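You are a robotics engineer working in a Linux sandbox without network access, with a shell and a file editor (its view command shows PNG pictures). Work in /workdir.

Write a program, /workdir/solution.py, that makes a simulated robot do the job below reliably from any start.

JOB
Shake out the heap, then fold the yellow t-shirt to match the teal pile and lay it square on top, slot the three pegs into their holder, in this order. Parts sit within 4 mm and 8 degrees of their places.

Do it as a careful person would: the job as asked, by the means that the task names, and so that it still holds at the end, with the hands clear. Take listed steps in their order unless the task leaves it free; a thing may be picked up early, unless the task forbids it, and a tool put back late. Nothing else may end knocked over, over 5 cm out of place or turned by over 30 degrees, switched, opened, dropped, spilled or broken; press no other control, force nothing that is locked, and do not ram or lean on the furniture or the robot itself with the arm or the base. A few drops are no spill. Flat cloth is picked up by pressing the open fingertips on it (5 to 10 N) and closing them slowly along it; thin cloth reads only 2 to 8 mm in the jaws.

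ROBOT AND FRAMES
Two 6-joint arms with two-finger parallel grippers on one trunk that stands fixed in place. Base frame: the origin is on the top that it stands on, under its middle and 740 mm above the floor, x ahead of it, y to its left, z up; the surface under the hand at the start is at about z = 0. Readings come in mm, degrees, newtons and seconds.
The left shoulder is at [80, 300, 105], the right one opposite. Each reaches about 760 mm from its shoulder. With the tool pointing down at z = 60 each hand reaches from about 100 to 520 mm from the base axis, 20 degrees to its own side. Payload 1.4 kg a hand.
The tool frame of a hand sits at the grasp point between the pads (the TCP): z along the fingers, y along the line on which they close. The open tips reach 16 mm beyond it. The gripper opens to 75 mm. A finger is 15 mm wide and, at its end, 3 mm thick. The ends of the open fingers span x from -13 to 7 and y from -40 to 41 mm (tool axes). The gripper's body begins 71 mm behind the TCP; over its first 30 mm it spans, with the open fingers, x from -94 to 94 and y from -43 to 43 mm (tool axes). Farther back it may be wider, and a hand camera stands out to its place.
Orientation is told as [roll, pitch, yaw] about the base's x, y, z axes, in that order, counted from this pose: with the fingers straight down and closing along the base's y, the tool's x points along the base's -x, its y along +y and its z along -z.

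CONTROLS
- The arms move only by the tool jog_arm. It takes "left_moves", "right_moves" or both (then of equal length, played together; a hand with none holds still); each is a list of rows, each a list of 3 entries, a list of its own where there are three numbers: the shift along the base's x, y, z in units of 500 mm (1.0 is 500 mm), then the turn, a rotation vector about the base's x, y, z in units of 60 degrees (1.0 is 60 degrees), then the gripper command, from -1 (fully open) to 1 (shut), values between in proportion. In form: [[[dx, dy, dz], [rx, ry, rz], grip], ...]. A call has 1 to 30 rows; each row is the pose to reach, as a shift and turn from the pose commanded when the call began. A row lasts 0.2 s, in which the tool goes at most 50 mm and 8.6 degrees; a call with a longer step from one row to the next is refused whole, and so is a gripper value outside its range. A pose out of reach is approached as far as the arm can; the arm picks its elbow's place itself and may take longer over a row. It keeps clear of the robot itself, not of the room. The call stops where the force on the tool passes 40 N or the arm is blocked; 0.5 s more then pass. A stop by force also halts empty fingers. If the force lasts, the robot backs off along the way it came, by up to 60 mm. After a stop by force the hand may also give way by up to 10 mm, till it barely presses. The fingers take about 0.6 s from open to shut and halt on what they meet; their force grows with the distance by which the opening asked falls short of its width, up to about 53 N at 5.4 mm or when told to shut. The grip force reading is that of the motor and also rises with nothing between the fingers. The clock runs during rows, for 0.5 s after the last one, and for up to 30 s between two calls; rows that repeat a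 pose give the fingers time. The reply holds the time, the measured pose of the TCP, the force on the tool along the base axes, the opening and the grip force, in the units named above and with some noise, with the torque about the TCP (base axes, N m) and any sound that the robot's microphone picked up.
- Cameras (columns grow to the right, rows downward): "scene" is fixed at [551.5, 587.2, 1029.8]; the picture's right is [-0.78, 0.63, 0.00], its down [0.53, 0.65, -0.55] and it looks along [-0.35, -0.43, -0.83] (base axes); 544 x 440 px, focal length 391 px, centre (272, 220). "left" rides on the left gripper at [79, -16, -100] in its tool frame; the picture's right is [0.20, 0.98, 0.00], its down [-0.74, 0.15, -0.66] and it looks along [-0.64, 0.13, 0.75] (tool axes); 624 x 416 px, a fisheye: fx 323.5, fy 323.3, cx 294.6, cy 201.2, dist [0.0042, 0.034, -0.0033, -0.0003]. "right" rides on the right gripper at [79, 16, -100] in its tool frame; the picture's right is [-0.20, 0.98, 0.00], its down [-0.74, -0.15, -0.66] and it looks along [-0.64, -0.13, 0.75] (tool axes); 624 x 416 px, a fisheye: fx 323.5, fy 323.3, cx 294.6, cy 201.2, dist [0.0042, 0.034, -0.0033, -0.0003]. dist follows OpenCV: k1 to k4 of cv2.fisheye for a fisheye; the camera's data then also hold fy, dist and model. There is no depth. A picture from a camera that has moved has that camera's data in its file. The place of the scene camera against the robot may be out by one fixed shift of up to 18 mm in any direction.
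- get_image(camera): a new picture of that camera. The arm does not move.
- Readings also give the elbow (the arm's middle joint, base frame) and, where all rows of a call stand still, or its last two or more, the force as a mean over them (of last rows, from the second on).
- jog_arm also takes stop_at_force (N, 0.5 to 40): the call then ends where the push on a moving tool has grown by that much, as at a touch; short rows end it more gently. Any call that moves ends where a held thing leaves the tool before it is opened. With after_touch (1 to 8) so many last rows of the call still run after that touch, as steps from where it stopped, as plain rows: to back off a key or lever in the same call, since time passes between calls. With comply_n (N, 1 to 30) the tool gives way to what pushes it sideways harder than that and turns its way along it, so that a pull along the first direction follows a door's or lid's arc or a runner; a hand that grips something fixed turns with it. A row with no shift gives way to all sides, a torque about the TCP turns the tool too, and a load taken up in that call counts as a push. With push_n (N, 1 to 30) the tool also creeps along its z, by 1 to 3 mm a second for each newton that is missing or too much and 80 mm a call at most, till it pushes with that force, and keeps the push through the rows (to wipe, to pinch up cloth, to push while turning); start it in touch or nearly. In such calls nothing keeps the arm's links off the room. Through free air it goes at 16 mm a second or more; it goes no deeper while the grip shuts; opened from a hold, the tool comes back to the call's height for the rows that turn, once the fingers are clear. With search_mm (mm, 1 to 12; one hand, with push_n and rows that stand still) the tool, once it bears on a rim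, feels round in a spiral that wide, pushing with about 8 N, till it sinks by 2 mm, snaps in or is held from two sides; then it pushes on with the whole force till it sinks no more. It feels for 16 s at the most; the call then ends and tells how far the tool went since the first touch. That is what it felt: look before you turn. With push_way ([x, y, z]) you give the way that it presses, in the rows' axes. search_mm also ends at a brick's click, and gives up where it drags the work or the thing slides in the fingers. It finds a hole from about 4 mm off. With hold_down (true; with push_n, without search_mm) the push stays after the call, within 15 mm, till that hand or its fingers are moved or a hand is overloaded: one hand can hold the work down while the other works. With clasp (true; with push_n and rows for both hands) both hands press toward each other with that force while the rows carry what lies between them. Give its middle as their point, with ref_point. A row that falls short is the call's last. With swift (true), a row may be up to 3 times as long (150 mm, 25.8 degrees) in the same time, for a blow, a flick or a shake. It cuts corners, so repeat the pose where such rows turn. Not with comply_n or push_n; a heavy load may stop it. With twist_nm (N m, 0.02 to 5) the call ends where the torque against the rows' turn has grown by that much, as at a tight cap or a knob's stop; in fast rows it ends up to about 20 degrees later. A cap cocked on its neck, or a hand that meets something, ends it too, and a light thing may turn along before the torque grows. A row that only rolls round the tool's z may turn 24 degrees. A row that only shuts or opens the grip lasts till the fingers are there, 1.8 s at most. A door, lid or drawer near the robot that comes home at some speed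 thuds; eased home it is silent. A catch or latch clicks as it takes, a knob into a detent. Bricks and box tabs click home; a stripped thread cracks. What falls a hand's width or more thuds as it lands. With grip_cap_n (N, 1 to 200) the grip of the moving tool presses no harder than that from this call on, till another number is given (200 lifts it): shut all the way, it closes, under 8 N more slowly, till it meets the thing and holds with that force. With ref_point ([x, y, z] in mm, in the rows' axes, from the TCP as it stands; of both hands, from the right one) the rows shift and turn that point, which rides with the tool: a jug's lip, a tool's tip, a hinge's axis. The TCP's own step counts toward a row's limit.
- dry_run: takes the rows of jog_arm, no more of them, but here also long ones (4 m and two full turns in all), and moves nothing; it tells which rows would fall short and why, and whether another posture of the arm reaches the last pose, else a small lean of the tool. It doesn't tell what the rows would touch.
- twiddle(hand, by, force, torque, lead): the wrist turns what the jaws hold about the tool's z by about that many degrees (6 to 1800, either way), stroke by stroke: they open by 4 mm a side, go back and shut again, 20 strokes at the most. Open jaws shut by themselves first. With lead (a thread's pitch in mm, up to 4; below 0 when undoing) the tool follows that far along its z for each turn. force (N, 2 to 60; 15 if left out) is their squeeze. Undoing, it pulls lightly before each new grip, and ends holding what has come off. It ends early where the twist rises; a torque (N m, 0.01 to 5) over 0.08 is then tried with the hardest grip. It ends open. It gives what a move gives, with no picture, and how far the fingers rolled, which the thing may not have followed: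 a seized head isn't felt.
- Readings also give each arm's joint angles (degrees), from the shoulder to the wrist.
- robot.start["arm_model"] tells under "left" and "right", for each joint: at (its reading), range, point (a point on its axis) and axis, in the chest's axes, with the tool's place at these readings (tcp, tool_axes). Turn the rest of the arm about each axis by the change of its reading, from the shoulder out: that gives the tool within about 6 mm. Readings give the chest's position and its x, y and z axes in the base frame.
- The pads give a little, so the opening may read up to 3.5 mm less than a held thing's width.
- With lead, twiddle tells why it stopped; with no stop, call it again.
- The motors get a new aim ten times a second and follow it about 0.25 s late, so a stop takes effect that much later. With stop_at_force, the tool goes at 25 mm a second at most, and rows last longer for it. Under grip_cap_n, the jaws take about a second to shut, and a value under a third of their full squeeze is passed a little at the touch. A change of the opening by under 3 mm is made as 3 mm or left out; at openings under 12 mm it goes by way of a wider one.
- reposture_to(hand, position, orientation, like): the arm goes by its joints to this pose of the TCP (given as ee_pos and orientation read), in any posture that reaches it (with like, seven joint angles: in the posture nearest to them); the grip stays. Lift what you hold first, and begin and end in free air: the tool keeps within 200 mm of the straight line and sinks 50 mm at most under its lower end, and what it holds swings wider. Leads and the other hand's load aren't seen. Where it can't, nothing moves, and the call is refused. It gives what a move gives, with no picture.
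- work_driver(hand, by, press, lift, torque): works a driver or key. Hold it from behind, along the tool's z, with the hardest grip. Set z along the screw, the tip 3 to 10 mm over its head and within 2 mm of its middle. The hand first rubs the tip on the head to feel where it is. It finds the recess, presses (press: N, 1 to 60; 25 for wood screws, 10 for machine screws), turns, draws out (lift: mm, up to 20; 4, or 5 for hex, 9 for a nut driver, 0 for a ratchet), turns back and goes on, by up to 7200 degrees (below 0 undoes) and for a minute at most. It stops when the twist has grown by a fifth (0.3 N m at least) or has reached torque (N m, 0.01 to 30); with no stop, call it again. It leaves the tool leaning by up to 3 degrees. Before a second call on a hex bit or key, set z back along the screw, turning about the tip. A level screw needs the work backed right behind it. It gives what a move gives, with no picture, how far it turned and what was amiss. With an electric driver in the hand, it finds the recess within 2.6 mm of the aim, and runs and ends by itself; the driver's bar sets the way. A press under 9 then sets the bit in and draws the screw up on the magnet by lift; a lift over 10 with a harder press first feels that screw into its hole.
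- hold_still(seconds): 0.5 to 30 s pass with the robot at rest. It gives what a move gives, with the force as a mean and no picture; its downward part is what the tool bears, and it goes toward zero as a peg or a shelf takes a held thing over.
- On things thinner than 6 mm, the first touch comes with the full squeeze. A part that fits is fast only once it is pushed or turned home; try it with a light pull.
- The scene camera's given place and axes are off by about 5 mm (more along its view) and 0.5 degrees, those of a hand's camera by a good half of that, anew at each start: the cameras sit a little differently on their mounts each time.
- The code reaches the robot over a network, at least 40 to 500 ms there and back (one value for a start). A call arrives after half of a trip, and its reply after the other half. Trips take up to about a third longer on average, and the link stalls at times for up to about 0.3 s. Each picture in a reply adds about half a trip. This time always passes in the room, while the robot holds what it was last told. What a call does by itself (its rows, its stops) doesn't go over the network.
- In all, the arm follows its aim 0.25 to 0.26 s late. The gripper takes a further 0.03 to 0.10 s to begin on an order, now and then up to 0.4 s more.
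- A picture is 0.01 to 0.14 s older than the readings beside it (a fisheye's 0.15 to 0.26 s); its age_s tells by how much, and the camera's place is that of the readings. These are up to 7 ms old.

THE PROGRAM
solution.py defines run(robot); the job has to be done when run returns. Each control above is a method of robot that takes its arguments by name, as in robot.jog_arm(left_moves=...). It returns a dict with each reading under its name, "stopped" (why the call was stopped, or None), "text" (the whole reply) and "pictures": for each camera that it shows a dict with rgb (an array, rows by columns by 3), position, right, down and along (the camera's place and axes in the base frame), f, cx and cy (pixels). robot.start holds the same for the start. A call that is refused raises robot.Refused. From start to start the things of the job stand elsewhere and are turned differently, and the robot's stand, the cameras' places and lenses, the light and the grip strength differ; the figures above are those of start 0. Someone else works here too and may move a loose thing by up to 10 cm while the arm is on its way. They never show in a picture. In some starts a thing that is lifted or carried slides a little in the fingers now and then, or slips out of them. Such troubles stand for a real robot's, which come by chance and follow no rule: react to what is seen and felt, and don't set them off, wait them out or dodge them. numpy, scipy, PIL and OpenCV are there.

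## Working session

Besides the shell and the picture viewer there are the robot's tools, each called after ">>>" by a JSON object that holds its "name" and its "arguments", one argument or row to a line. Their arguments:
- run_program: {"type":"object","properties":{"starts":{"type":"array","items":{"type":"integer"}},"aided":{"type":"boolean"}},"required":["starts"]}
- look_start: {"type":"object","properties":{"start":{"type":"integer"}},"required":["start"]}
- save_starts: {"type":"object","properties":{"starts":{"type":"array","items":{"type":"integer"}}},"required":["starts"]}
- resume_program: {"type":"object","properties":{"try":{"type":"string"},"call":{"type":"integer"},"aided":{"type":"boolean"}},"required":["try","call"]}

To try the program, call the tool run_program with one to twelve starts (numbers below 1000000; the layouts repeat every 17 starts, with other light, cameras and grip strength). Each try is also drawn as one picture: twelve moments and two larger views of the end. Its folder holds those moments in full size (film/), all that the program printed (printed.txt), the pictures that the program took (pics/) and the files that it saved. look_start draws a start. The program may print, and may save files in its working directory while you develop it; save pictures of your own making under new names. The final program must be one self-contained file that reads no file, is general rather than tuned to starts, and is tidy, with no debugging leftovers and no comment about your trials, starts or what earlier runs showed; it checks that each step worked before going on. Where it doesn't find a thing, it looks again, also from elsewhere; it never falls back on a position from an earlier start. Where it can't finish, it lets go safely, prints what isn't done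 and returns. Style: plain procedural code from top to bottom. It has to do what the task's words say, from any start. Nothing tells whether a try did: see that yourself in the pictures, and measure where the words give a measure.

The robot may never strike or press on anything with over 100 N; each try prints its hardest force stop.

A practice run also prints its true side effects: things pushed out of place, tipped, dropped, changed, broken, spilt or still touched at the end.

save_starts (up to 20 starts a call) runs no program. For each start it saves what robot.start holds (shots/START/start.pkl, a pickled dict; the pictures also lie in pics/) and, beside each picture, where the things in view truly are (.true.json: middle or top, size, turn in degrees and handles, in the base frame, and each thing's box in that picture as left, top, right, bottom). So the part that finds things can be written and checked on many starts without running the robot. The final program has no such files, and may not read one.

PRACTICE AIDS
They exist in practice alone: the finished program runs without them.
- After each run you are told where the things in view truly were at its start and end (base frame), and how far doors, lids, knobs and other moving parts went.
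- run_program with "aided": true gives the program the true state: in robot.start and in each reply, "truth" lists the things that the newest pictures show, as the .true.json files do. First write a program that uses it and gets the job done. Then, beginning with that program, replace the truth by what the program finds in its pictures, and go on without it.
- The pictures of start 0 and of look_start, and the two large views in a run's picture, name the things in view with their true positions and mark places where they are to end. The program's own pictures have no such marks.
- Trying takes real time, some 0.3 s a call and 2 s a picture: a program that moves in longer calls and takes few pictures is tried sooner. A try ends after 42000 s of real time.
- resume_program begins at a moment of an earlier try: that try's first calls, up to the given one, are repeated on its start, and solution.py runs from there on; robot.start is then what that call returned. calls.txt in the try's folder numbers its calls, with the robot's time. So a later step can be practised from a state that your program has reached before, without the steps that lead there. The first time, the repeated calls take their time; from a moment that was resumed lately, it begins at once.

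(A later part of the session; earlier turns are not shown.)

```bash
cd /workdir; cat src/b_see.py
```

```text
# ---------------------------------------------------------------- seeing

def look(camera):
    """A new picture, with the camera's pose corrected for the errors known so far."""
    reply = state["robot"].get_image(camera=camera)
    picture = reply["pictures"][camera]
    eye, effects = np.array(picture["position"], float), np.eye(6)
    if camera in HANDS:
        p, R = read_pose(camera)
        effects = np.vstack([twists(camera, p, R, eye), np.kron(np.eye(2), R.T)])
    twist = state["errors"][camera] @ effects
    axes = {name: turn_by(twist[3:]) @ picture[name] for name in ("right", "down", "along")}
    picture = dict(picture, position=eye + twist[:3], effects=effects, **axes)
    keep(camera, reply, picture)  #dbg
    return picture


def project(picture, points):
    axes = np.array([picture["right"], picture["down"], picture["along"]], float)
    q = (points - picture["position"]) @ axes.T
    if "dist" in picture:
        r = np.hypot(q[..., 0], q[..., 1]) + 1e-9
        theta = np.arctan2(r, q[..., 2])
        scale = theta * np.polyval(list(picture["dist"])[::-1] + [1], theta ** 2) / r
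    else:
        scale = 1 / np.maximum(q[..., 2], 1)
    return (picture["cx"] + picture["f"] * q[..., 0] * scale,
            picture["cy"] + picture.get("fy", picture["f"]) * q[..., 1] * scale)


def grid(centre, half, step, along=AHEAD):
    """Places on the table, row by row along `along`; `half` is the half length and half width."""
    s, t = np.meshgrid(*[np.arange(-v, v + step / 2, step) for v in np.broadcast_to(half, 2)], indexing="ij")
    return np.asarray(centre[:2], float) + s[..., None] * along + t[..., None] * left_of(along)


def sample(picture, points):
    """The picture's colours at a grid of points; black where it does not show them."""
    u, v = project(picture, points)
    smooth = cv2.GaussianBlur(np.asarray(picture["rgb"], np.float32), (0, 0), 0.6)
    return cv2.remap(smooth, u.astype(np.float32), v.astype(np.float32), cv2.INTER_LINEAR)


def top_view(picture, places, z):
    return sample(picture, np.dstack([places, np.full(places.shape[:2], float(z))]))


def disc(pixels):
    return cv2.getStructuringElement(cv2.MORPH_ELLIPSE, (int(pixels) | 1, int(pixels) | 1))


def morph(mask, operation, pixels):
    return cv2.morphologyEx(mask.astype(np.uint8), operation, disc(pixels)) > 0


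def yellowness(view):
    r, g, b = view[..., 0], view[..., 1], view[..., 2]
    return np.where(r > g - 12, (g - b - 0.7 * (r - g)) / (g + 60), 0)


def yellow(view, step):
    """Yellow cloth, with the narrow highlights on it that the camera shows as white."""
    cloth = yellowness(view) > 0.11
    white = (view[..., :2].min(-1) > 246) & ~cloth
    narrow = white & ~morph(morph(white, cv2.MORPH_OPEN, 24 / step), cv2.MORPH_DILATE, 16 / step)
    return cloth | (narrow & morph(cloth, cv2.MORPH_DILATE, 20 / step))


def teal(view, step):
    r, g, b = view[..., 0], view[..., 1], view[..., 2]
    return (g - r > 0.13 * (g + 40)) & (b - r > 0.72 * (g - r))


def pieces(mask, places, weight=1.0):
    """The places of each connected part of a mask, holes included; the weightiest comes first."""
    step = np.linalg.norm(places[0, 1] - places[0, 0])
    mask, weight, found = morph(mask, cv2.MORPH_OPEN, 4 / step), np.broadcast_to(weight, mask.shape), []
    for outline in cv2.findContours(mask.astype(np.uint8), cv2.RETR_EXTERNAL, cv2.CHAIN_APPROX_NONE)[0]:
        if cv2.contourArea(outline) * step ** 2 > 120:
            found.append(cv2.drawContours(np.zeros(mask.shape, np.uint8), [outline], -1, 1, -1) > 0)
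    return [places[inside] for inside in sorted(found, key=lambda inside: -weight[inside].sum())]


def patches(picture, colour, centre, half, step, heights):
    """Points of the table under each thing of a colour that fills these heights; the largest comes first."""
    places = grid(centre, half, step)
    views = [top_view(picture, places, z) for z in heights]
    weight = np.clip(yellowness(views[0]) - 0.15, 0.001, 0.1) if colour is yellow else 1.0
    return pieces(np.all([colour(view, step) for view in views], 0), places, weight)


def in_view(picture, hand, places, z):
    """Which places a hand's picture shows, clear of its own fingers."""
    p, R = pose(hand)
    free = np.zeros(np.shape(picture["rgb"]), np.float32)
    free[2:-90, 2:-2] = 1
    for side in (1, -1):
        corners = [(x, side * (reading(hand, "grip_width") / 2 + y), depth) for depth, width, thickness in
                   ((2, 10, 5), (-35, 15, 12), (-75, 22, 28)) for x in (-width, width) for y in (-2, thickness)]
        pixels = np.column_stack(project(picture, p + np.array(corners) @ R.T)).astype(np.int32)
        cv2.fillConvexPoly(free, cv2.convexHull(pixels), (0, 0, 0))
    return top_view(dict(picture, rgb=free), places, z)[..., 0] > 0.99


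def raster(points, centre, half, step, along=AHEAD):
    """Which cells of a grid hold points."""
    mask = np.zeros(grid(centre, half, step).shape[:2], bool)
    cells = np.rint(((points - centre[:2]) @ np.column_stack([along, left_of(along)]) + half) / step).astype(int)
    cells = cells[((cells >= 0) & (cells < mask.shape)).all(1)]
    mask[cells[:, 0], cells[:, 1]] = True
    return mask


def offset(picture, hand, colour, heights, outline, p, guess):
    """By how much a hand's picture shows a known outline shifted around p, and how well the two agree then."""
    step, half, reach = 2.5, 100, 45
    places = grid(p + guess, half, step)
    seen = np.all([colour(top_view(picture, places, z), step) for z in heights], 0)
    weight = np.exp(-((places - p - guess) ** 2).sum(-1) / 2 / 55 ** 2)
    weight *= np.all([in_view(picture, hand, places, z) for z in heights], 0)
    known = raster(outline, p, half + reach, step)
    agreed = cv2.matchTemplate(np.float32(2 * known - 1), np.float32((2 * seen - 1) * weight), cv2.TM_CCORR)
    agreed /= weight.sum() + 1
    shifts = -grid((0, 0), reach, step)
    best = np.unravel_index((agreed - (shifts ** 2).sum(-1) / 150 ** 2).argmax(), agreed.shape)
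    return guess + shifts[best], agreed[best]


def footprint(*search):
    return (patches(*search) + [np.zeros((0, 2))])[0]


def nearby(points, p, radius):
    return points[np.linalg.norm(points - p[:2], axis=1) < radius]


def tip_of(points, out):
    reach = points @ out
    return points[reach > reach.max() - 3].mean(0)


def corner_of(points, side, end):
    """Where a thing's side and end meet; `side` and `end` point outward, at right angles."""
    p = tip_of(points, unit(side + end))
    for _ in range(2):
        back, inward = (p - points) @ end, (p - points) @ side
        along_side = points[(back > 12) & (back < 36)]
        along_end = points[(inward > 6) & (inward < 32)]
        if min(len(along_side), len(along_end)) < 10:
            break
        p = side * np.percentile(along_side @ side, 99) + end * np.percentile(along_end @ end, 99)
    return p


def farthest_pair(points):
    hull = cv2.convexHull(points.astype(np.float32))[:, 0].astype(float)
    apart = np.linalg.norm(hull[:, None] - hull, axis=-1)
    return hull[list(np.unravel_index(apart.argmax(), apart.shape))]


def box_of(points, toward=AHEAD):
    """Middle, axis (the one nearest to `toward`), length and width of the tightest box."""
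    centre, _, degrees = cv2.minAreaRect(points.astype(np.float32))
    axis = max((heading(degrees + k) for k in (0, 90, 180, 270)), key=lambda d: d @ toward)
    return np.array(centre), axis, np.ptp(points @ axis), np.ptp(points @ left_of(axis))


def see_shirt(thick=6):
    """The shirt's footprint in the scene camera, with the arms out of the way."""
    park()
    points = footprint(look("scene"), yellow, (350, 60), (300, 560), 2, (thick / 2,))
    if len(points) < 2000:
        raise Setback("the yellow shirt is not in sight")
    return points


def camera_mount(hand):
    """Where the hand's camera sits, and its line of sight over the fingertips, in the tool frame."""
    picture, (p, R) = state["readings"]["pictures"][hand], read_pose(hand)
    return R.T @ (picture["position"] - p), R.T @ unit(picture["along"] - 0.15 * np.array(picture["down"]))


def look_down(hand, target, height, roll=0):
    """A picture from as nearly straight above `target` as the hand's camera gets, with the wrist rolled
    by about so many degrees."""
    mount, sight = state["mount"][hand]
    out = unit(target[:2] - BASE[hand])
    other = balls(OTHER[hand], joints(OTHER[hand], *pose(OTHER[hand])))
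    options = []
    for back, aside in product(range(-80, 400, 40), (0, -60, 60)):
        eye = target + at(left_of(out) * aside - out * back, height)
        R = turn(target - eye, np.arange(0, 360, 10)) @ Rot.align_vectors([unit(target - eye)], [sight])[0].as_matrix()
        p = eye - R @ mount
        q = joints(hand, p, R)
        cost = np.hypot(back, aside) + 0.3 * abs(q[:, 5] - roll) + 10 * strain(hand, q, other, 60)
        options.append((cost.min(), p[cost.argmin()], R[cost.argmin()]))
    _, p, R = min(options, key=lambda o: o[0])
    fly({hand: (p, R)}, above=min(170, p[2]), opening=75)
    go(shifted([hand], 0))
    return look(hand)


def sharpened(points, colour, hand, z):
    """A footprint from the scene camera, corrected wherever a hand's camera sees it from above; and that picture."""
    centre = box_of(points)[0]
    picture, places = look_down(hand, at(centre, z), 330), grid(centre, 280, 2)
    rough = raster(points, centre, 280, 2)
    close = colour(top_view(picture, places, z), 2) & morph(rough, cv2.MORPH_DILATE, 41)
    found = pieces(np.where(in_view(picture, hand, places, z), close, rough), places)
    if not found or len(found[0]) < 0.7 * len(points):
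        raise Setback("the cloth is not where it was seen")
    return found[0], picture


def neckline(picture, hand, centre, half, opening, z):
    """How clearly a hand's picture shows the front collar's arc, open toward `opening`, and where."""
    places = grid(centre, np.add(half, 70), 1, opening)
    view = top_view(picture, places, z)
    cloth = morph(yellow(view, 1) & in_view(picture, hand, places, z), cv2.MORPH_ERODE, 9)
    shade = np.log(view[..., 1] + view[..., 2] + 20)
    s, t = np.mgrid[-12:13, -12:13]
    scores = []
    for depth in (42, 54, 66):
        lines = []
        for u in np.linspace(-0.9, 0.9, 11):
            normal = unit([1, -2 * u * depth / 55])
            across, along = (s * normal[0] + t * normal[1]) / 1.3, (s * normal[1] - t * normal[0]) / 4.5
            kernel = (across ** 2 - 1) * np.exp(-(across ** 2 + along ** 2) / 2)
            dark = cv2.dilate(cv2.filter2D(shade, -1, kernel - kernel.mean()) * cloth, disc(7))
            lines.append(np.roll(dark, (-round(depth * u * u), -round(55 * u)), (0, 1))[70:-70, 70:-70])
        scores.append(np.percentile(lines, 25, axis=0))
    score = np.max(scores, 0)
    return score.max(), places[70:-70, 70:-70][np.unravel_index(score.argmax(), score.shape)]




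# ---------------------------------------------------------------- calibrating

EDGE_HEIGHT = 4  # of the outline of a flat shirt


def on_table(eye, sights):
    return eye + sights * (EDGE_HEIGHT - eye[2]) / sights[:, 2:]


def shirt_edge(picture, hand, centre):
    """Lines of sight to the shirt's outline in a hand's picture."""
    places = grid(centre, 330, 1.5)
    cloth = raster(footprint(picture, yellow, centre, 330, 1.5, (EDGE_HEIGHT,)), centre, 330, 1.5)
    edge = morph(cloth, cv2.MORPH_GRADIENT, 3) & morph(in_view(picture, hand, places, EDGE_HEIGHT), cv2.MORPH_ERODE, 9)
    sights = np.column_stack([places[edge], np.full(edge.sum(), EDGE_HEIGHT)])[::9] - picture["position"]
    return sights[-sights[:, 2] > 0.5 * np.linalg.norm(sights, axis=1)]


def fit_errors(outline, eye, views):
    """Further errors of the arms and cameras with which the hands' views of the shirt's edge fall on its outline
    as the scene camera shows it from `eye`, and the median distance that is left."""
    centre = outline.mean(0)
    inside = np.uint8(raster(outline, centre, 400, 2))
    distance = cv2.distanceTransform(1 - inside, cv2.DIST_L2, 0) - cv2.distanceTransform(inside, cv2.DIST_L2, 0)
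    distance = 2 * cv2.GaussianBlur(np.float64(distance - 0.5 * np.sign(distance)), (0, 0), 1.5)

    def errors_of(x):
        return {name: part * ERRORS[name][1] for name, part in zip(ERRORS, np.split(x[1:], [13, 26]))}

    def distances(x):
        errors, places = errors_of(x), []
        for hand, picture, sights in views:
            twist = errors[hand] @ picture["effects"]
            places.append(on_table(picture["position"] + twist[:3], sights @ turn_by(twist[3:]).T))
        seen = on_table(eye, (np.vstack(places) - eye - errors["scene"][:3]) @ turn_by(errors["scene"][3:]))
        return map_coordinates(distance, (seen[:, :2] - centre + 400).T / 2, order=1, mode="nearest") - 3 * x[0]

    x = np.zeros(33)
    for limit in (40, 12, 5):
        x = least_squares(lambda x: np.append(limit * np.tanh(distances(x) / limit) / 7, x), x, max_nfev=15).x
    log('  calibrated', 'grow', (3 * x[0]).round(1), 'left', np.percentile(abs(distances(x)), [50, 80, 95]).round(1), len(distances(x)))  #dbg
    return errors_of(x), np.median(abs(distances(x)))


def calibrate(hem, along):
    """Find the errors of the arms and cameras from views of the flat shirt's corners in many postures."""
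    state["errors"] = {name: usual for name, (usual, _) in ERRORS.items()}
    park()
    scene, views = look("scene"), []
    outline = footprint(scene, yellow, hem + along * 200, 400, 2, (EDGE_HEIGHT,))
    for hand in HANDS:
        for s, t, height, roll in V['views']:
            target = hem + along * s + left_of(along) * t * SIDE[hand]
            picture = look_down(hand, at(target, 0), height, roll * SIDE[hand])
            views.append((hand, picture, shirt_edge(picture, hand, hem + along * 200)))
        park()
    errors, left = fit_errors(outline, scene["position"], views)
    if left > 4:
        raise Setback("the cameras do not agree on where the shirt lies")
    state["errors"] = {name: state["errors"][name] + errors[name] for name in errors}
    log('  errors', {k: v.round(1).tolist() for k, v in state['errors'].items()})  #dbg
```

```bash
cd /workdir; cat src/c_cloth.py
```

```text
# ---------------------------------------------------------------- holding cloth

HOVER = 55  # how far the hand stands back to look at what it is to pinch


def held(hand):
    return state["opening"][hand] == 0 and reading(hand, "grip_width") > 0.8


def spot(outline, p, inward, depth, camera=None):
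    """A place to pinch, `depth` mm in from the point p on the edge of the cloth that covers `outline`.

    `camera` is the side on which the hand's camera is to be, if it matters.
    """
    return {"outline": outline, "seen": p, "inward": unit(inward), "depth": depth, "camera": camera}


def edge_spot(outline, corner, side, end, back, depth, slant=0, camera=None):
    """On the edge that faces `side`, `back` mm from its corner with the edge that faces `end`;
    the pinch goes in by `slant` degrees askew, toward the diagonal."""
    return spot(outline, corner - end * back, -heading(slant) @ [side, end], depth, camera)


def pinch_axes(spots, slope, before=None):
    """Tool axes for closing across each edge, with the inner fingertip raised by `slope` degrees."""
    options = []
    for turns in product((0, 180), repeat=len(spots)):
        wishes = {}
        for (h, s), extra in zip(spots.items(), turns):
            R = tool(angle(s["inward"]) + 90 + extra, s["inward"] * slope)
            if s["camera"] is None or R[:2, 0] @ s["camera"] > 0:
                wishes[h] = np.array([at(s["p"] - R[:2, 2] * HOVER / 2, HOVER), at(s["p"] - s["inward"] * 4, 8),
                                      at(s["p"] + s["inward"] * s["depth"], 3)]), R
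        if len(wishes) == len(spots):
            options.append(plan(wishes, SAME_SLOPE, before=before))
    axes, cost = min(options, key=lambda o: o[1])
    trace({h: (at(s['p'], 3), axes[h]) for h, s in spots.items()}, None, cost)  #dbg
    return axes


def jaws(s, R):
    """The line from the outer to the inner fingertip for a pinch at this spot."""
    across = R[:, 1] * np.sign(R[:2, 1] @ s["inward"])
    return across * min(75, (s["depth"] + 14) / np.hypot(*across[:2]))


def sag(R):
    """How much lower than their middle the fingertips' corners are as the tool pitches."""
    return 10 * abs(R[2, 0])


def over(spots, axes, height, back=0):
    """Poses with the lower fingertip this high over each spot."""
    poses = {}
    for h, s in spots.items():
        R, line = axes[h], jaws(s, axes[h])
        middle = s["p"] + s["inward"] * s["depth"] - line[:2] / 2 - R[:2, 2] * back
        poses[h] = at(middle, height + abs(line[2]) / 2 + sag(R)), R
    return poses


def correct(hand, s, thick):
    """Find a spot in its hand's picture: first the outline around it, then the very edge."""
    picture, heights = look(hand), (thick / 2,)
    shift, agreed = offset(picture, hand, yellow, heights, s["outline"], s["seen"], s["p"] - s["seen"])
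    log('  refine', hand, s['seen'].round(), 'guess', (s['p'] - s['seen']).round(), 'shift', shift.round(), 'agreed', round(float(agreed), 2))  #dbg
    if agreed < 0.65:
        raise Setback("the cloth is not where it was seen")
    places = grid(s["seen"] + shift, (12, 6), 1, s["inward"])
    rows = yellow(top_view(picture, places, heights[0]), 1).mean(1) > 0.4
    if rows.any() and in_view(picture, hand, places[:rows.argmax() + 1], heights[0]).mean() > 0.7:
        s["seen"] = s["seen"] + s["inward"] * (rows.argmax() - 12)
        log('    snap', rows.argmax() - 12)  #dbg
    s["p"], s["camera"] = s["seen"] + shift, pose(hand)[1][:2, 0]


def aim(spots, thick, slope, above):
    """Bring the open hands over the spots and correct these by the hands' cameras; gives the tool axes."""
    axes = pinch_axes(spots, slope)
    for _ in range(3):
        state["opening"].update({h: np.linalg.norm(jaws(s, axes[h])) for h, s in spots.items()})
        fly(over(spots, axes, HOVER, HOVER / 2), above)
        before = {h: s["p"] for h, s in spots.items()}
        for h, s in spots.items():
            correct(h, s, thick)
        moved = max(np.linalg.norm(s["p"] - before[h]) for h, s in spots.items())
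        if moved > 5:
            axes = pinch_axes(spots, slope, {h: (at(s["p"], 3), axes[h]) for h, s in spots.items()})
        if moved < 30:
            break
    return axes


def pinch(spots, thick, slope, above):
    """Set one fingertip inside each edge and sweep the edge against it with the other."""
    axes = aim(spots, thick, slope, above)
    go(over(spots, axes, thick + 16), over(spots, axes, 2), step=24)
    rows = {}
    for h, s in spots.items():
        (p, R), line = pose(h), jaws(s, axes[h])
        closing = line * [1, 1, -np.sign(line[2])] / 2
        rows[h] = [(p + closing * (1 - share), R, state["opening"][h] * share)
                   for share in (1, 1, 1, 1, 0.8, 0.6, 0.4, 0.2, 0, 0)]
    play(rows, push_n=7, push_way=[0, 0, -1])
    if V['pics']: [look(h) for h in spots]  #dbg
    for h, s in spots.items():
        state["grip"][h] = dict(s, pose=pose(h), point=s["seen"] + s["inward"] * s["depth"])


def take(spots, thick=6, slope=6, above=110, least=0.8):
    """Pinch the cloth at these spots, deeper where a hand gets less than `least` mm of it."""
    spots = {h: dict(s, p=s["seen"]) for h, s in spots.items()}
    for attempt in range(3):
        pinch(spots, thick, slope, above)
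        spots = {h: dict(s, depth=s["depth"] + 7) for h, s in spots.items()
                 if reading(h, "grip_width") < (least if attempt < 2 else 0.8)}
        if not spots:
            return
        log('MISS', list(spots))  #dbg
        let_go({h: -s["inward"] * 20 for h, s in spots.items()})
    raise Setback("the fingers do not get hold of the cloth")


def carry(stations, care=ALONG_EDGE, floor=0, **options):
    """Move with cloth in the hands and check that it is still there."""
    route = planned(stations, care, floor)
    for _ in range(2):
        stopped = go(*route, **options)
        if not all(held(h) for h in route[0]):
            raise Setback("the cloth slipped from the fingers")
        if not stopped:
            return
        away = [sum(np.linalg.norm(p - pose(h)[0]) for h, (p, _) in station.items()) for station in route]
        route = route[np.argmin(away):]
    raise Setback("the arm was stopped: " + stopped)


def let_go(sweeps, gap=16):
    """Open the hands and brush the pinched edges flat, each along its sweep."""
    if V['pics']: [look(h) for h in sweeps]  #dbg
    raised = {h: (pose(h)[0] + UP * abs(pose(h)[1][2, 1]) * gap / 2, pose(h)[1]) for h in sweeps}
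    route = planned([{h: (p + at(sweeps[h] * share, rise), R) for h, (p, R) in raised.items()}
                     for share, rise in ((1, 4), (1.3, 60))], 1)
    state["opening"].update({h: reading(h, "grip_width") + gap for h in sweeps})
    go(raised, *route, step=28, wait=3)


def put_down():
    """Set down what cloth the hands still hold, in the free space ahead if it is in the air."""
    holding = [h for h in HANDS if held(h)]
    if holding and max(pose(h)[0][2] for h in holding) > 45:
        high = max(pose(h)[0][2] for h in HANDS)
        places = {h: np.array([400, 60 + SIDE[h] * 130]) for h in HANDS}
        go(*planned([{h: (at(places[h], z), tool(0)) for h in HANDS} for z in (max(high, 100), 35)], 0.3))
    if holding:
        let_go({h: np.zeros(2) for h in holding}, 30)


def span():
    return np.linalg.norm(pose("left")[0] - pose("right")[0])


def midpoint():
    return (pose("left")[0] + pose("right")[0])[:2] / 2


def facing():
    """The heading at right angles to the line between the hands."""
    return angle(-left_of(pose("left")[0] - pose("right")[0]))


def tension():
    across = unit(pose("left")[0] - pose("right")[0])
    return (np.array(reading("right", "wrist_force")) - reading("left", "wrist_force")) @ across / 2


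def follow(hand, rotation, lean=(0, 0)):
    """Tool axes that keep the fingertips' edge along the pinched cloth, turned by `rotation` since the pinch,
    and lean as near to the given way as that allows."""
    grip = state["grip"][hand]
    edge = at(left_of(grip["inward"]), 0)
    return axes_from(rotation @ edge * np.sign(edge @ grip["pose"][1][:, 0]), tool(0, lean)[:, 2])


def leaning(hand):
    z = pose(hand)[1][:, 2]
    return unit(z[:2]) * np.degrees(np.arccos(-z[2]))


def pair(centre, z, yaw):
    """Both hands as far apart as they pinched, about a centre, and turned with the cloth to face `yaw`."""
    left, right = [state["grip"][h]["pose"][0] for h in HANDS]
    line, half = at(left_of(heading(yaw)), 0), np.linalg.norm(left - right) / 2 + 2
    swing = turn(UP, angle(line) - angle(left - right))
    return {h: (at(centre, z) + SIDE[h] * half * line, follow(h, swing)) for h in HANDS}


def fold(goals, out, rise, lean, brush, sweep=180):
    """Turn the held cloth over, like a page, and let go of it at each hand's goal; `out` points from the fold
    toward the hands. These roll with the cloth and end with their tips leaning toward it by `lean` degrees."""
    hinge = at(left_of(out), 0)
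    inward = {h: (turn(hinge, 180) @ at(state["grip"][h]["inward"], 0))[:2] for h in goals}
    stations = [{} for _ in range(10)]
    for h, goal in goals.items():
        start = pose(h)[0]
        height = rise * np.linalg.norm(goal - start) / 2 + V['lift']
        log('  fold', h, 'start', start.round(), 'goal', goal.round())  #dbg
        for station, t in zip(stations, np.linspace(0.1, 1, 10)):
            share = (1 - np.cos(np.pi * t)) / 2 * V['round'] + t * (1 - V['round'])
            station[h] = (start + (goal - start) * share + UP * height * np.sin(np.pi * t),
                          follow(h, turn(hinge, -sweep * t), leaning(h) * (1 - t) + inward[h] * lean * t))
    carry(stations, step=V['fstep'])
    let_go({h: -brush * inward[h] for h in goals})
```

```bash
cd /workdir; cat src/d_shirt.py
```

```text
# ---------------------------------------------------------------- shaking out

SLEEVES, CUFF = 240, 325  # how far the spread sleeves end from the shirt's middle, and from its hem


def choose_lane(pile):
    """The shirt is laid out straight ahead, or askew by as much as keeps its sleeve off the things on the right."""
    picture = look_down("right", np.array([440, pile[1] + 90, 0]), 300)
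    found = [points for colour in (green, red) for points in patches(picture, colour, (490, -300), (60, 250), 2, (10,))
             if len(points) > 120]
    state["skew"] = np.clip((np.concatenate(found + [[[0, -400]]])[:, 1].max() + 275) / 7.4, 0, 13)
    log('  skew', state['skew'], [f[:, 1].max() for f in found if len(f)])  #dbg


def lane(distance):
    """The point of the shirt's middle line that lies this far from the hem."""
    return np.array([V['hemx'], 1.5 * state["skew"]]) + distance * heading(state["skew"])


def reach(hand, p):
    return np.linalg.norm(p - BASE[hand])


def see_heap(centre):
    """The heap's footprint as the left hand sees it from above."""
    for height in (340, 400):
        picture = look_down("left", at(centre, 0), height)
        points = footprint(picture, yellow, centre, 320, 1.5, (1, 6))
        if len(points) < 2000:
            raise Setback("the shirt is not where it was seen")
        centre = box_of(points)[0]
        u, v = project(picture, np.column_stack([points, np.ones(len(points))]))
        if v.min() > 6:
            break
    return points


def take_heap(points, corner_first):
    """Pinch the heap at the two points of its outline that lie farthest apart, or else at the corner nearest to
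    the robot and the point farthest from that. What is out of reach is dragged nearer first."""
    for _ in range(4):
        if np.linalg.norm(np.subtract(*farthest_pair(points))) < 320:
            points = see_heap(box_of(points)[0])
        ends = farthest_pair(points)
        if corner_first:
            corner = tip_of(points, -AHEAD)
            ends = corner, max(ends, key=lambda p: np.linalg.norm(p - corner))
        ends = dict(zip(HANDS, sorted(ends, key=lambda p: -p[1])))
        spots = {h: spot(points, p, ends[OTHER[h]] - p, 27, -AHEAD) for h, p in ends.items()}
        far = max(HANDS, key=lambda h: reach(h, ends[h]))
        if reach(far, ends[far]) < 585:
            return take(spots, above=160)
        hand = min(HANDS, key=lambda h: reach(h, ends[far]))
        take({hand: spots[far]}, above=160)
        (p, R), toward = pose(hand), unit(BASE[far] - ends[far])
        goal = p[:2] + toward * (reach(far, ends[far]) - 545)
        carry([{hand: (at(q, z), R)} for q, z in ((p, 22), (goal, 22), (goal, 12))])
        let_go({hand: -spots[far]["inward"] * 22})
        points = see_shirt()
    raise Setback("the shirt is out of reach")


def shake_and_lay():
    """Hang the shirt between the hands, pull it taut, shake it and draw it flat onto the table."""
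    def hands(x, z):
        return {h: (np.array([x, 8 * state["skew"] + SIDE[h] * half, z]), tool(0)) for h in HANDS}

    care = (0.2, 1, 0.2)
    half = max(span() / 2, 125)
    carry([shifted(HANDS, UP * 130), hands(380, 430)], care)
    excess = 0
    while half < 240:
        before, step = span() / 2, min(35 if half < 180 else 25, 249 - half)
        half = before + step
        carry([hands(380, 430)], care)
        excess += max(0, half - span() / 2)
        half = span() / 2
        log('span', span(), 'tension', tension(), 'excess', excess)  #dbg
        if half - before < step * 0.6 or tension() > 7:
            break
    half -= min(excess, 25) + 3
    jerk = np.array([60, 0, -40])
    play({h: [(p + jerk * k, R, 0) for k in (0, 1, 0, 1, 0)]
          for h, (p, R) in planned([hands(380, 430)], care)[-1].items()}, swift=True)
    carry([hands(222, 360)], care, rest=1)
    carry([hands(x, z) for x, z in ((247, 330), (318, 251), (434, 134), (520, 45), (548, 16))], care)
    let_go({h: np.array([6.0, SIDE[h] * 22]) for h in HANDS}, 24)


def hem_corner(points, hem, along, side):
    near = nearby(points, hem + side * 150 + along * 10, 50)
    return corner_of(np.vstack([near, hem + side * 130 + along * 30]), side, -along)


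def find_hem(points, expected):
    """Middle of the hem, direction toward the collar, and how well the outline of the lower body fits there;
    a direction near the expected one counts for more."""
    s, t = np.mgrid[-28:124:4, -188:192:4]
    depth = np.minimum(s, 160 - abs(t))
    weight = np.where(depth > 8, 0.2 + (depth < 36), 0) - 1.0 * (depth < -8)
    weight *= 1 + 3 * np.exp(-np.hypot(s, 160 - abs(t)) / 40)
    centre, found = points.mean(0), []
    for along in map(heading, range(0, 360, 4)):
        fits = cv2.matchTemplate(np.float32(raster(points, centre, 340, 4, along)), np.float32(weight), cv2.TM_CCORR)
        row, column = np.unravel_index(fits.argmax(), fits.shape)
        hem = centre + along * (4 * row + 28 - 340) + left_of(along) * (4 * column + 188 - 340)
        found.append((fits.max() / weight[weight > 0].sum() + 0.05 * (along @ expected > 0.94), hem, along))
    fit, hem, along = max(found, key=lambda f: f[0])
    left, right = [hem_corner(points, hem, along, side * left_of(along)) for side in (1, -1)]
    log('  hem', ((left + right) / 2).round(), angle(along).round(), angle(-left_of(left - right)).round(1), 'fit', round(float(fit), 2), 'width', np.linalg.norm(left - right).round(), 'length', ((points - hem) @ along).max().round())  #dbg
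    return (left + right) / 2, -left_of(unit(left - right)), fit


def middle_line(points, hem, along):
    """Hem and direction of a shirt that lies at full length, by its two sides, and whether it lies flat."""
    s, t = (points - hem) @ along, (points - hem) @ left_of(along)
    levels = np.arange(30, 200, 20)
    sides = np.array([np.percentile(np.append(t[abs(s - level) < 6], 0), [0.5, 99.5]) for level in levels])
    slope, aside = np.polyfit(levels, sides.mean(1), 1)
    hem, along = hem + left_of(along) * aside, unit(along + left_of(along) * slope)
    s, t = (points - hem) @ along, (points - hem) @ left_of(along)
    filled = 4 * ((abs(t) < 120) & (s > 200) & (s < 380)).sum() / (240 * 180)
    width = np.percentile(np.ptp(sides, axis=1), 30)
    log('  line', hem.round(), angle(along).round(1), 'width', width.round(), 'length', s.max().round(), 'filled', filled.round(2))  #dbg
    return hem, along, s.max() > 412 and filled > 0.97 and width > 292


def front_is_up(points, hem, along, flat):
    """The front collar shows at the top of a flat shirt whose front is up, or on the flap that has fallen over
    the back of one that does not lie at full length."""
    centre = hem + along * (((points - hem) @ along).max() - 85)
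    picture = look_down("left", at(centre, 0), 260)
    score = neckline(picture, "left", centre, (50 if flat else 65, 50), along if flat else -along, 8)[0]
    log('  neckline', round(float(score), 2), 'flat', flat)  #dbg
    return (score > 1.1) == flat


def take_hem(points, hem, along, yaw, camera, slants=(0, 0)):
    """Pinch the hem at its corners, with the pair of hands facing `yaw`."""
    side = left_of(along) * np.sign(along @ heading(yaw))
    take({h: edge_spot(points, hem_corner(points, hem, along, SIDE[h] * side), -along, SIDE[h] * side,
                       23 - slant / 2, 25, slant, camera) for h, slant in zip(HANDS, slants)})


def hoist(goal, yaw):
    """Stations that lift the shirt from the table to hang over a goal."""
    return [pair(midpoint() + (goal - midpoint()) * share, z, facing() + (yaw - facing()) * turned)
            for share, turned, z in ((0.03, 0, 120), (0.2, 0.2, 260), (0.5, 0.6, 390), (1, 1, 425))]


def lay_in_lane(points, hem, along, yaw):
    """Hang the shirt by its hem and draw it flat onto the table, hem toward the robot."""
    skew = state["skew"]
    take_hem(points, hem, along, yaw, None if abs(yaw) < 45 else -AHEAD)
    carry(hoist(lane(435), skew), rest=2)
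    path = ((435, 370), (352, 300), (228, 195), (112, 90), (46, 32), (21, 10))
    carry([pair(lane(s), z, skew) for s, z in path], step=40)
    let_go({h: -26 * heading(skew - SIDE[h] * 11) for h in HANDS})


def lay_crosswise(points, hem, along, yaw):
    """Lay the shirt with its hem along the middle, where either hand reaches either corner."""
    take_hem(points, hem, along, yaw, heading(yaw + 90), (0, 20))
    path = ((380, 130, 410, 35), (360, 220, 340, 60), (325, 200, 230, 80), (310, 110, 90, 90), (310, 45, 12, 90))
    carry(hoist(np.array([380, 60]), 10) + [pair((x, y), z, turned) for x, y, z, turned in path])
    let_go({h: np.array([-5 * SIDE[h], -26]) for h in HANDS})


def sleeve_tips(points, hem, along):
    s = (points - hem) @ along
    return {h: tip_of(points[(s > 265) & (s < 385)], SIDE[h] * left_of(along)) for h in HANDS}


def spread_sleeves(points, hem, along):
    """Lift both sleeves, pull them taut against each other and lay them down again."""
    outs = {h: SIDE[h] * left_of(along) for h in HANDS}
    take({h: spot(points, tip, -outs[h], V['rdepth'], -AHEAD) for h, tip in sleeve_tips(points, hem, along).items()}, 14)
    starts = {h: pose(h)[0][:2] for h in HANDS}
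    pull = np.clip(SLEEVES - V['rdepth'] - span() / 2, 10, V['rpull'])
    places = {h: starts[h] + outs[h] * pull + along * (CUFF - (starts[h] - hem) @ along) / 2 for h in HANDS}
    axes = {h: follow(h, np.eye(3), outs[h] * V['rlean']) for h in HANDS}
    go(*planned([{h: (at(p[h], V['rlift']), axes[h]) for h in HANDS} for p in (starts, places)], ALONG_EDGE), step=30)
    excess = max(0, np.linalg.norm(places["left"] - places["right"]) - span()) / 2
    log('  spread', 'pull', pull.round(), 'excess', round(excess), 'span', span().round(), 'tension', tension().round())  #dbg
    go({h: (at(pose(h)[0][:2] - outs[h] * excess, 9), pose(h)[1]) for h in HANDS}, step=24)
    let_go({h: outs[h] * V['rbrush'] for h in HANDS}, 20)


def shake_out():
    """Shake the shirt and lay it by its hem until it lies flat in the lane with its back up."""
    expected, front_up, shakes, lays, spreads = np.zeros(2), None, 0, 0, 0
    for _ in range(V['tries']):
        points = see_shirt()
        hem, along, fit = find_hem(points, expected)
        corners = [hem + side * 135 * left_of(along) for side in (1, -1)]
        yaws = [yaw for yaw, taken in ((angle(along), corners), (angle(-along), corners[::-1]))
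                if abs(yaw) < 112 and all(150 < reach(h, p) < 590 for h, p in zip(HANDS, taken))]
        try:
            lies_open = fit > 0.95 and state["shaken"]
            if lies_open:
                hem, along, flat = middle_line(points, hem, along)
                if flat or front_up is None:
                    front_up = front_is_up(points, hem, along, flat)
                in_lane = np.linalg.norm(hem - lane(0)) < 80 and along @ heading(state["skew"]) > 0.975
                if in_lane and not front_up and (flat or lays >= 2):
                    sleeves = [abs((tip - hem) @ left_of(along)) for tip in sleeve_tips(points, hem, along).values()]
                    log('  sleeves', np.round(sleeves))  #dbg
                    if min(sleeves) > SLEEVES - 14 or spreads >= V['spreads']:
                        return hem, along
                    spreads += 1
                    spread_sleeves(points, hem, along)
                    continue
            right_way = [yaw for yaw in yaws if (along @ heading(yaw) < 0) == front_up]
            if not lies_open or not yaws:
                take_heap(points, shakes % 2 == 1)
                shakes, expected, front_up = shakes + 1, AHEAD, None
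                shake_and_lay()
                state["shaken"] = True
            elif right_way:
                lay_in_lane(points, hem, along, right_way[0])
                expected, front_up, lays = heading(state["skew"]), False, lays + 1
            else:
                lay_crosswise(points, hem, along, yaws[0])
                expected, front_up = left_of(AHEAD), True
        except Setback as setback:
            print("Trying again, as", setback)
            log('SETBACK', setback)  #dbg
            put_down()
    raise Setback("the shirt does not come to lie flat")


# ---------------------------------------------------------------- folding

def mirrored(hand, line, out, z):
    """Where the cloth in a hand comes to lie when it is folded about the line through a point."""
    p = pose(hand)[0][:2]
    return at(p - 2 * out * ((p - line) @ out), z)


def fold_side(points, hem, along, hand, widths):
    """Fold the side and sleeve that lie toward this hand onto the shirt's back, `widths` from its middle
    at the chest and at the hem. The other hand takes the hem's corner first and leans out of the way."""
    out, other = SIDE[hand] * left_of(along), OTHER[hand]
    park()
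    take({other: edge_spot(points, hem_corner(points, hem, along, out), out, -along, V['sback'], V['hdepth'], V['sslant'], -AHEAD)})
    carry([{other: (pose(other)[0] + UP * 8, follow(other, np.eye(3), out * V['wait']))}])
    take({hand: spot(points, sleeve_tips(points, hem, along)[hand], -out, V['sdepth'], -AHEAD)}, 10)
    goals = {hand: mirrored(hand, hem + out * (widths[0] + V['in_top']), out, V['send'][hand == V['order'][1]]),
             other: mirrored(other, hem + out * (widths[1] + V['in_hem']), out, V['hend'])}
    fold(goals, out, V['rise'], V['trail'], V['brush'])


def edges(points, hem, along, hand):
    """How far the side toward this hand lies from the shirt's middle, at the chest and at the hem."""
    s, t = (points - hem) @ along, SIDE[hand] * (points - hem) @ left_of(along)
    found = np.array([np.percentile(np.append(t[abs(s - level) < 35], 0), 99.5) for level in (325, 45)])
    log('  edges', hand, [round(np.percentile(np.append(t[abs(s - level) < 15], 0), 99.5)) for level in (20, 60, 130, 200, 270, 330, 385)])  #dbg
    return found


def fold_sides(hem, along, width):
    """Fold the shirt to a strip of this width that tapers toward the hem, so that the shoulders will cover that."""
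    points = see_shirt()
    hem, along, _ = middle_line(points, *find_hem(points, along)[:2])
    widths = np.array([width, width - V['taper']]) / 2
    for hand in V['order']:
        fold_side(points, hem, along, hand, widths)
        points = sharpened(see_shirt(14), yellow, "right", 8)[0]
        if abs(edges(points, hem, along, hand) - widths).max() > V['serr']:
            raise Setback("a side of the shirt did not fold over as it should")
    edges(points, hem, along, V['order'][0])  #dbg
    return points, along


def fold_in_half(points, along, length):
    """Lay the shoulders over the hem, so that the shirt becomes this long."""
    left, s = left_of(along), points @ along
    end = points[s > s.max() - 90]
    take({h: edge_spot(points, corner_of(end, SIDE[h] * left, along), SIDE[h] * left, along,
                       V['cback'], V['cdepth'], V['cslant'], -AHEAD) for h in HANDS}, 12, V['cslope'], least=V['cleast'])
    line = tip_of(points, along) - along * (length + V['loss'])
    sides = np.percentile(points[s < s.min() + 100] @ left, [1, 99])
    aside = V['centre'] * (sides.mean() - midpoint() @ left)
    log('  half', 'aside', aside.round(), 'span', span().round(), 'length', np.ptp(s).round())  #dbg
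    goals = {h: mirrored(h, line, along, V['cend']) + at(left * (aside + SIDE[h] * V['ctaut']), 0) for h in HANDS}
    fold(goals, along, V['crise'], V['clean'], V['cbrush'], V['csweep'])
    points, picture = sharpened(see_shirt(30), yellow, "right", 16)
    box = box_of(points, along)
    log('  packet', box[0].round(), angle(box[1]).round(1), box[2].round(), box[3].round(), 'fill', (4 * len(points) / box[2] / box[3]).round(2), 'neck', neckline(picture, 'right', box[0] - box[1] * 45, (35, 40), -box[1], 28))  #dbg
    return points, box


# ---------------------------------------------------------------- the pile

PILE_TOP = 50
LONGEST, SHORTEST = 782, 166  # how far from their axes the arms reach with the shirt hanging from them


def see_pile():
    """Middle, axis, length and width of the teal pile."""
    for radius in (200, 300):
        park((300, -400), radius)
        points = footprint(look("scene"), teal, (300, -400), 330, 2, (12, PILE_TOP))
        if len(points) > 6000:
            log('  pile scene', *[np.round(v, 2) for v in box_of(points)])  #dbg
            box = box_of(sharpened(points, teal, "right", PILE_TOP - 12)[0])
            log('  pile hand', box[0].round(), angle(box[1]).round(1), box[2].round(), box[3].round())  #dbg
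            return box
    raise Setback("the teal pile is not in sight")


def within_reach(places):
    """The nearest places for both hands, as far apart as before, that the arms can take."""
    x, y = (places["right"] - at(BASE["right"], 0))[:2]
    shift = np.array([max(0, np.sqrt(max(0, SHORTEST ** 2 - y ** 2)) - x), 0, 0])
    x, y, z = places["left"] + shift - at(BASE["left"], 105)
    longest = 20 + np.sqrt((LONGEST - 20) ** 2 - z ** 2)
    shift[1] = max(0, -y - np.sqrt(longest ** 2 - x ** 2))
    return {h: p + shift for h, p in places.items()}


def out_of_the_way(hand):
    fly({hand: (np.array([330, SIDE[hand] * 150, 150]), tool(0, (12, 0)))}, 150)


def stack(points, packet):
    """Lift the folded shirt by its fold and draw it onto the pile, collar first.

    The left hand holds it from the side, so that it reaches the pile, and rolls with it.
    """
    middle, along, length, _ = packet
    left, end = left_of(along), points[(points - middle) @ along > length / 2 - 80]
    centre, axis = see_pile()[:2]
    take({"left": edge_spot(points, corner_of(end, left, along), left, along, *V['pleft'], -AHEAD)}, 26, V['pslope'][0], least=V['pleast'])
    sides = (along, -left) if V['pend_pinch'] else (-left, along)
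    take({"right": edge_spot(points, corner_of(end, -left, along), *sides, *V['pright'], left if V['pend_pinch'] else -AHEAD)}, 26, V['pslope'][1], least=V['pleast'])
    starts = {h: pose(h)[0][:2] for h in HANDS}
    ends = {h: centre + axis * ((p - middle) @ along + V['pout']) + left_of(axis) * ((p - middle) @ left + SIDE[h] * V['ptaut'])
            for h, p in starts.items()}
    hang = length / 2 + (midpoint() - middle) @ along
    top, drag = PILE_TOP + hang + V['pclear'], V['pdrag']
    log('  stack', {h: (starts[h].round(), ends[h].round()) for h in HANDS}, 'span', span().round(), 'hang', round(hang))  #dbg

    def station(share, shift, z, roll, lean=75):
        """A share of the way to the pile, with the held end tipped up by so many degrees."""
        places = within_reach({h: at(starts[h] + (ends[h] - starts[h]) * share + shift,
                                     z + V['psag'] * (h == "left") * share) for h in HANDS})
        swing = turn(UP, share * (angle(axis) - angle(along)))
        leans = {"left": -left * lean, "right": state["grip"]["right"]["inward"] * V['plean']}
        return {h: (places[h], follow(h, swing @ turn(at(left, 0), -roll * V['proll'][h == "right"]), leans[h])) for h in HANDS}

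    lift = V['plift']
    carry([station(0, -along * 5, 50, 15, 40), station(0, -along * lift * .6, hang * 0.6, 55, 45), station(0, -along * lift, hang + 10, 85, 50),
           station(0.1, -along * lift * .6, PILE_TOP + hang + 20, 90, 55), station(0.7, -axis * 60, PILE_TOP + hang + 20, 90),
           station(1, -axis * (hang + drag), PILE_TOP + hang + 20, 90)], step=V['pcarry'], rest=2)
    for c in ('scene', 'right'): look(c)  #dbg
    lay = [station(1, -axis * back * (hang + drag), PILE_TOP + z * hang, roll) for back, z, roll in V['ppath']]
    carry([station(1, -axis * (hang + drag), top, 90)] + lay + [station(1, 0, PILE_TOP + V['pend'], 0)], floor=PILE_TOP - 25, step=V['pstep'])
    for c in ('scene', *HANDS): look(c)  #dbg
    let_go({"left": -unit(pose("left")[1][:2, 2]) * V['pbrush']}, V['pgap'])
    if np.linalg.norm(pose("right")[0][:2] - ends["right"]) > 8:
        carry([{"right": (at(ends["right"], PILE_TOP + V['pend']), pose("right")[1])}], step=15)
    let_go({"right": -state["grip"]["right"]["inward"] * V['pbrush']}, V['pgap'])
    out_of_the_way("left")
    return centre, axis


def see_stack(centre, axis):
    park(centre, 200)
    points = footprint(look("scene"), yellow, centre, 300, 2, (PILE_TOP + 12,))
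    points, picture = sharpened(points, yellow, "right", PILE_TOP + 14)
    s, t = (points - centre) @ axis, (points - centre) @ left_of(axis)
    box = box_of(points, axis)
    log('  STACK', 'near/far', s.min().round(), s.max().round(), 'right/left', t.min().round(), t.max().round(), 'turn', (angle(box[1]) - angle(axis)).round(), box[2].round(), box[3].round(), 'fill', (4 * len(points) / box[2] / box[3]).round(2), 'neck', neckline(picture, 'right', centre - axis * 45, (35, 40), -axis, PILE_TOP + 26))  #dbg
```

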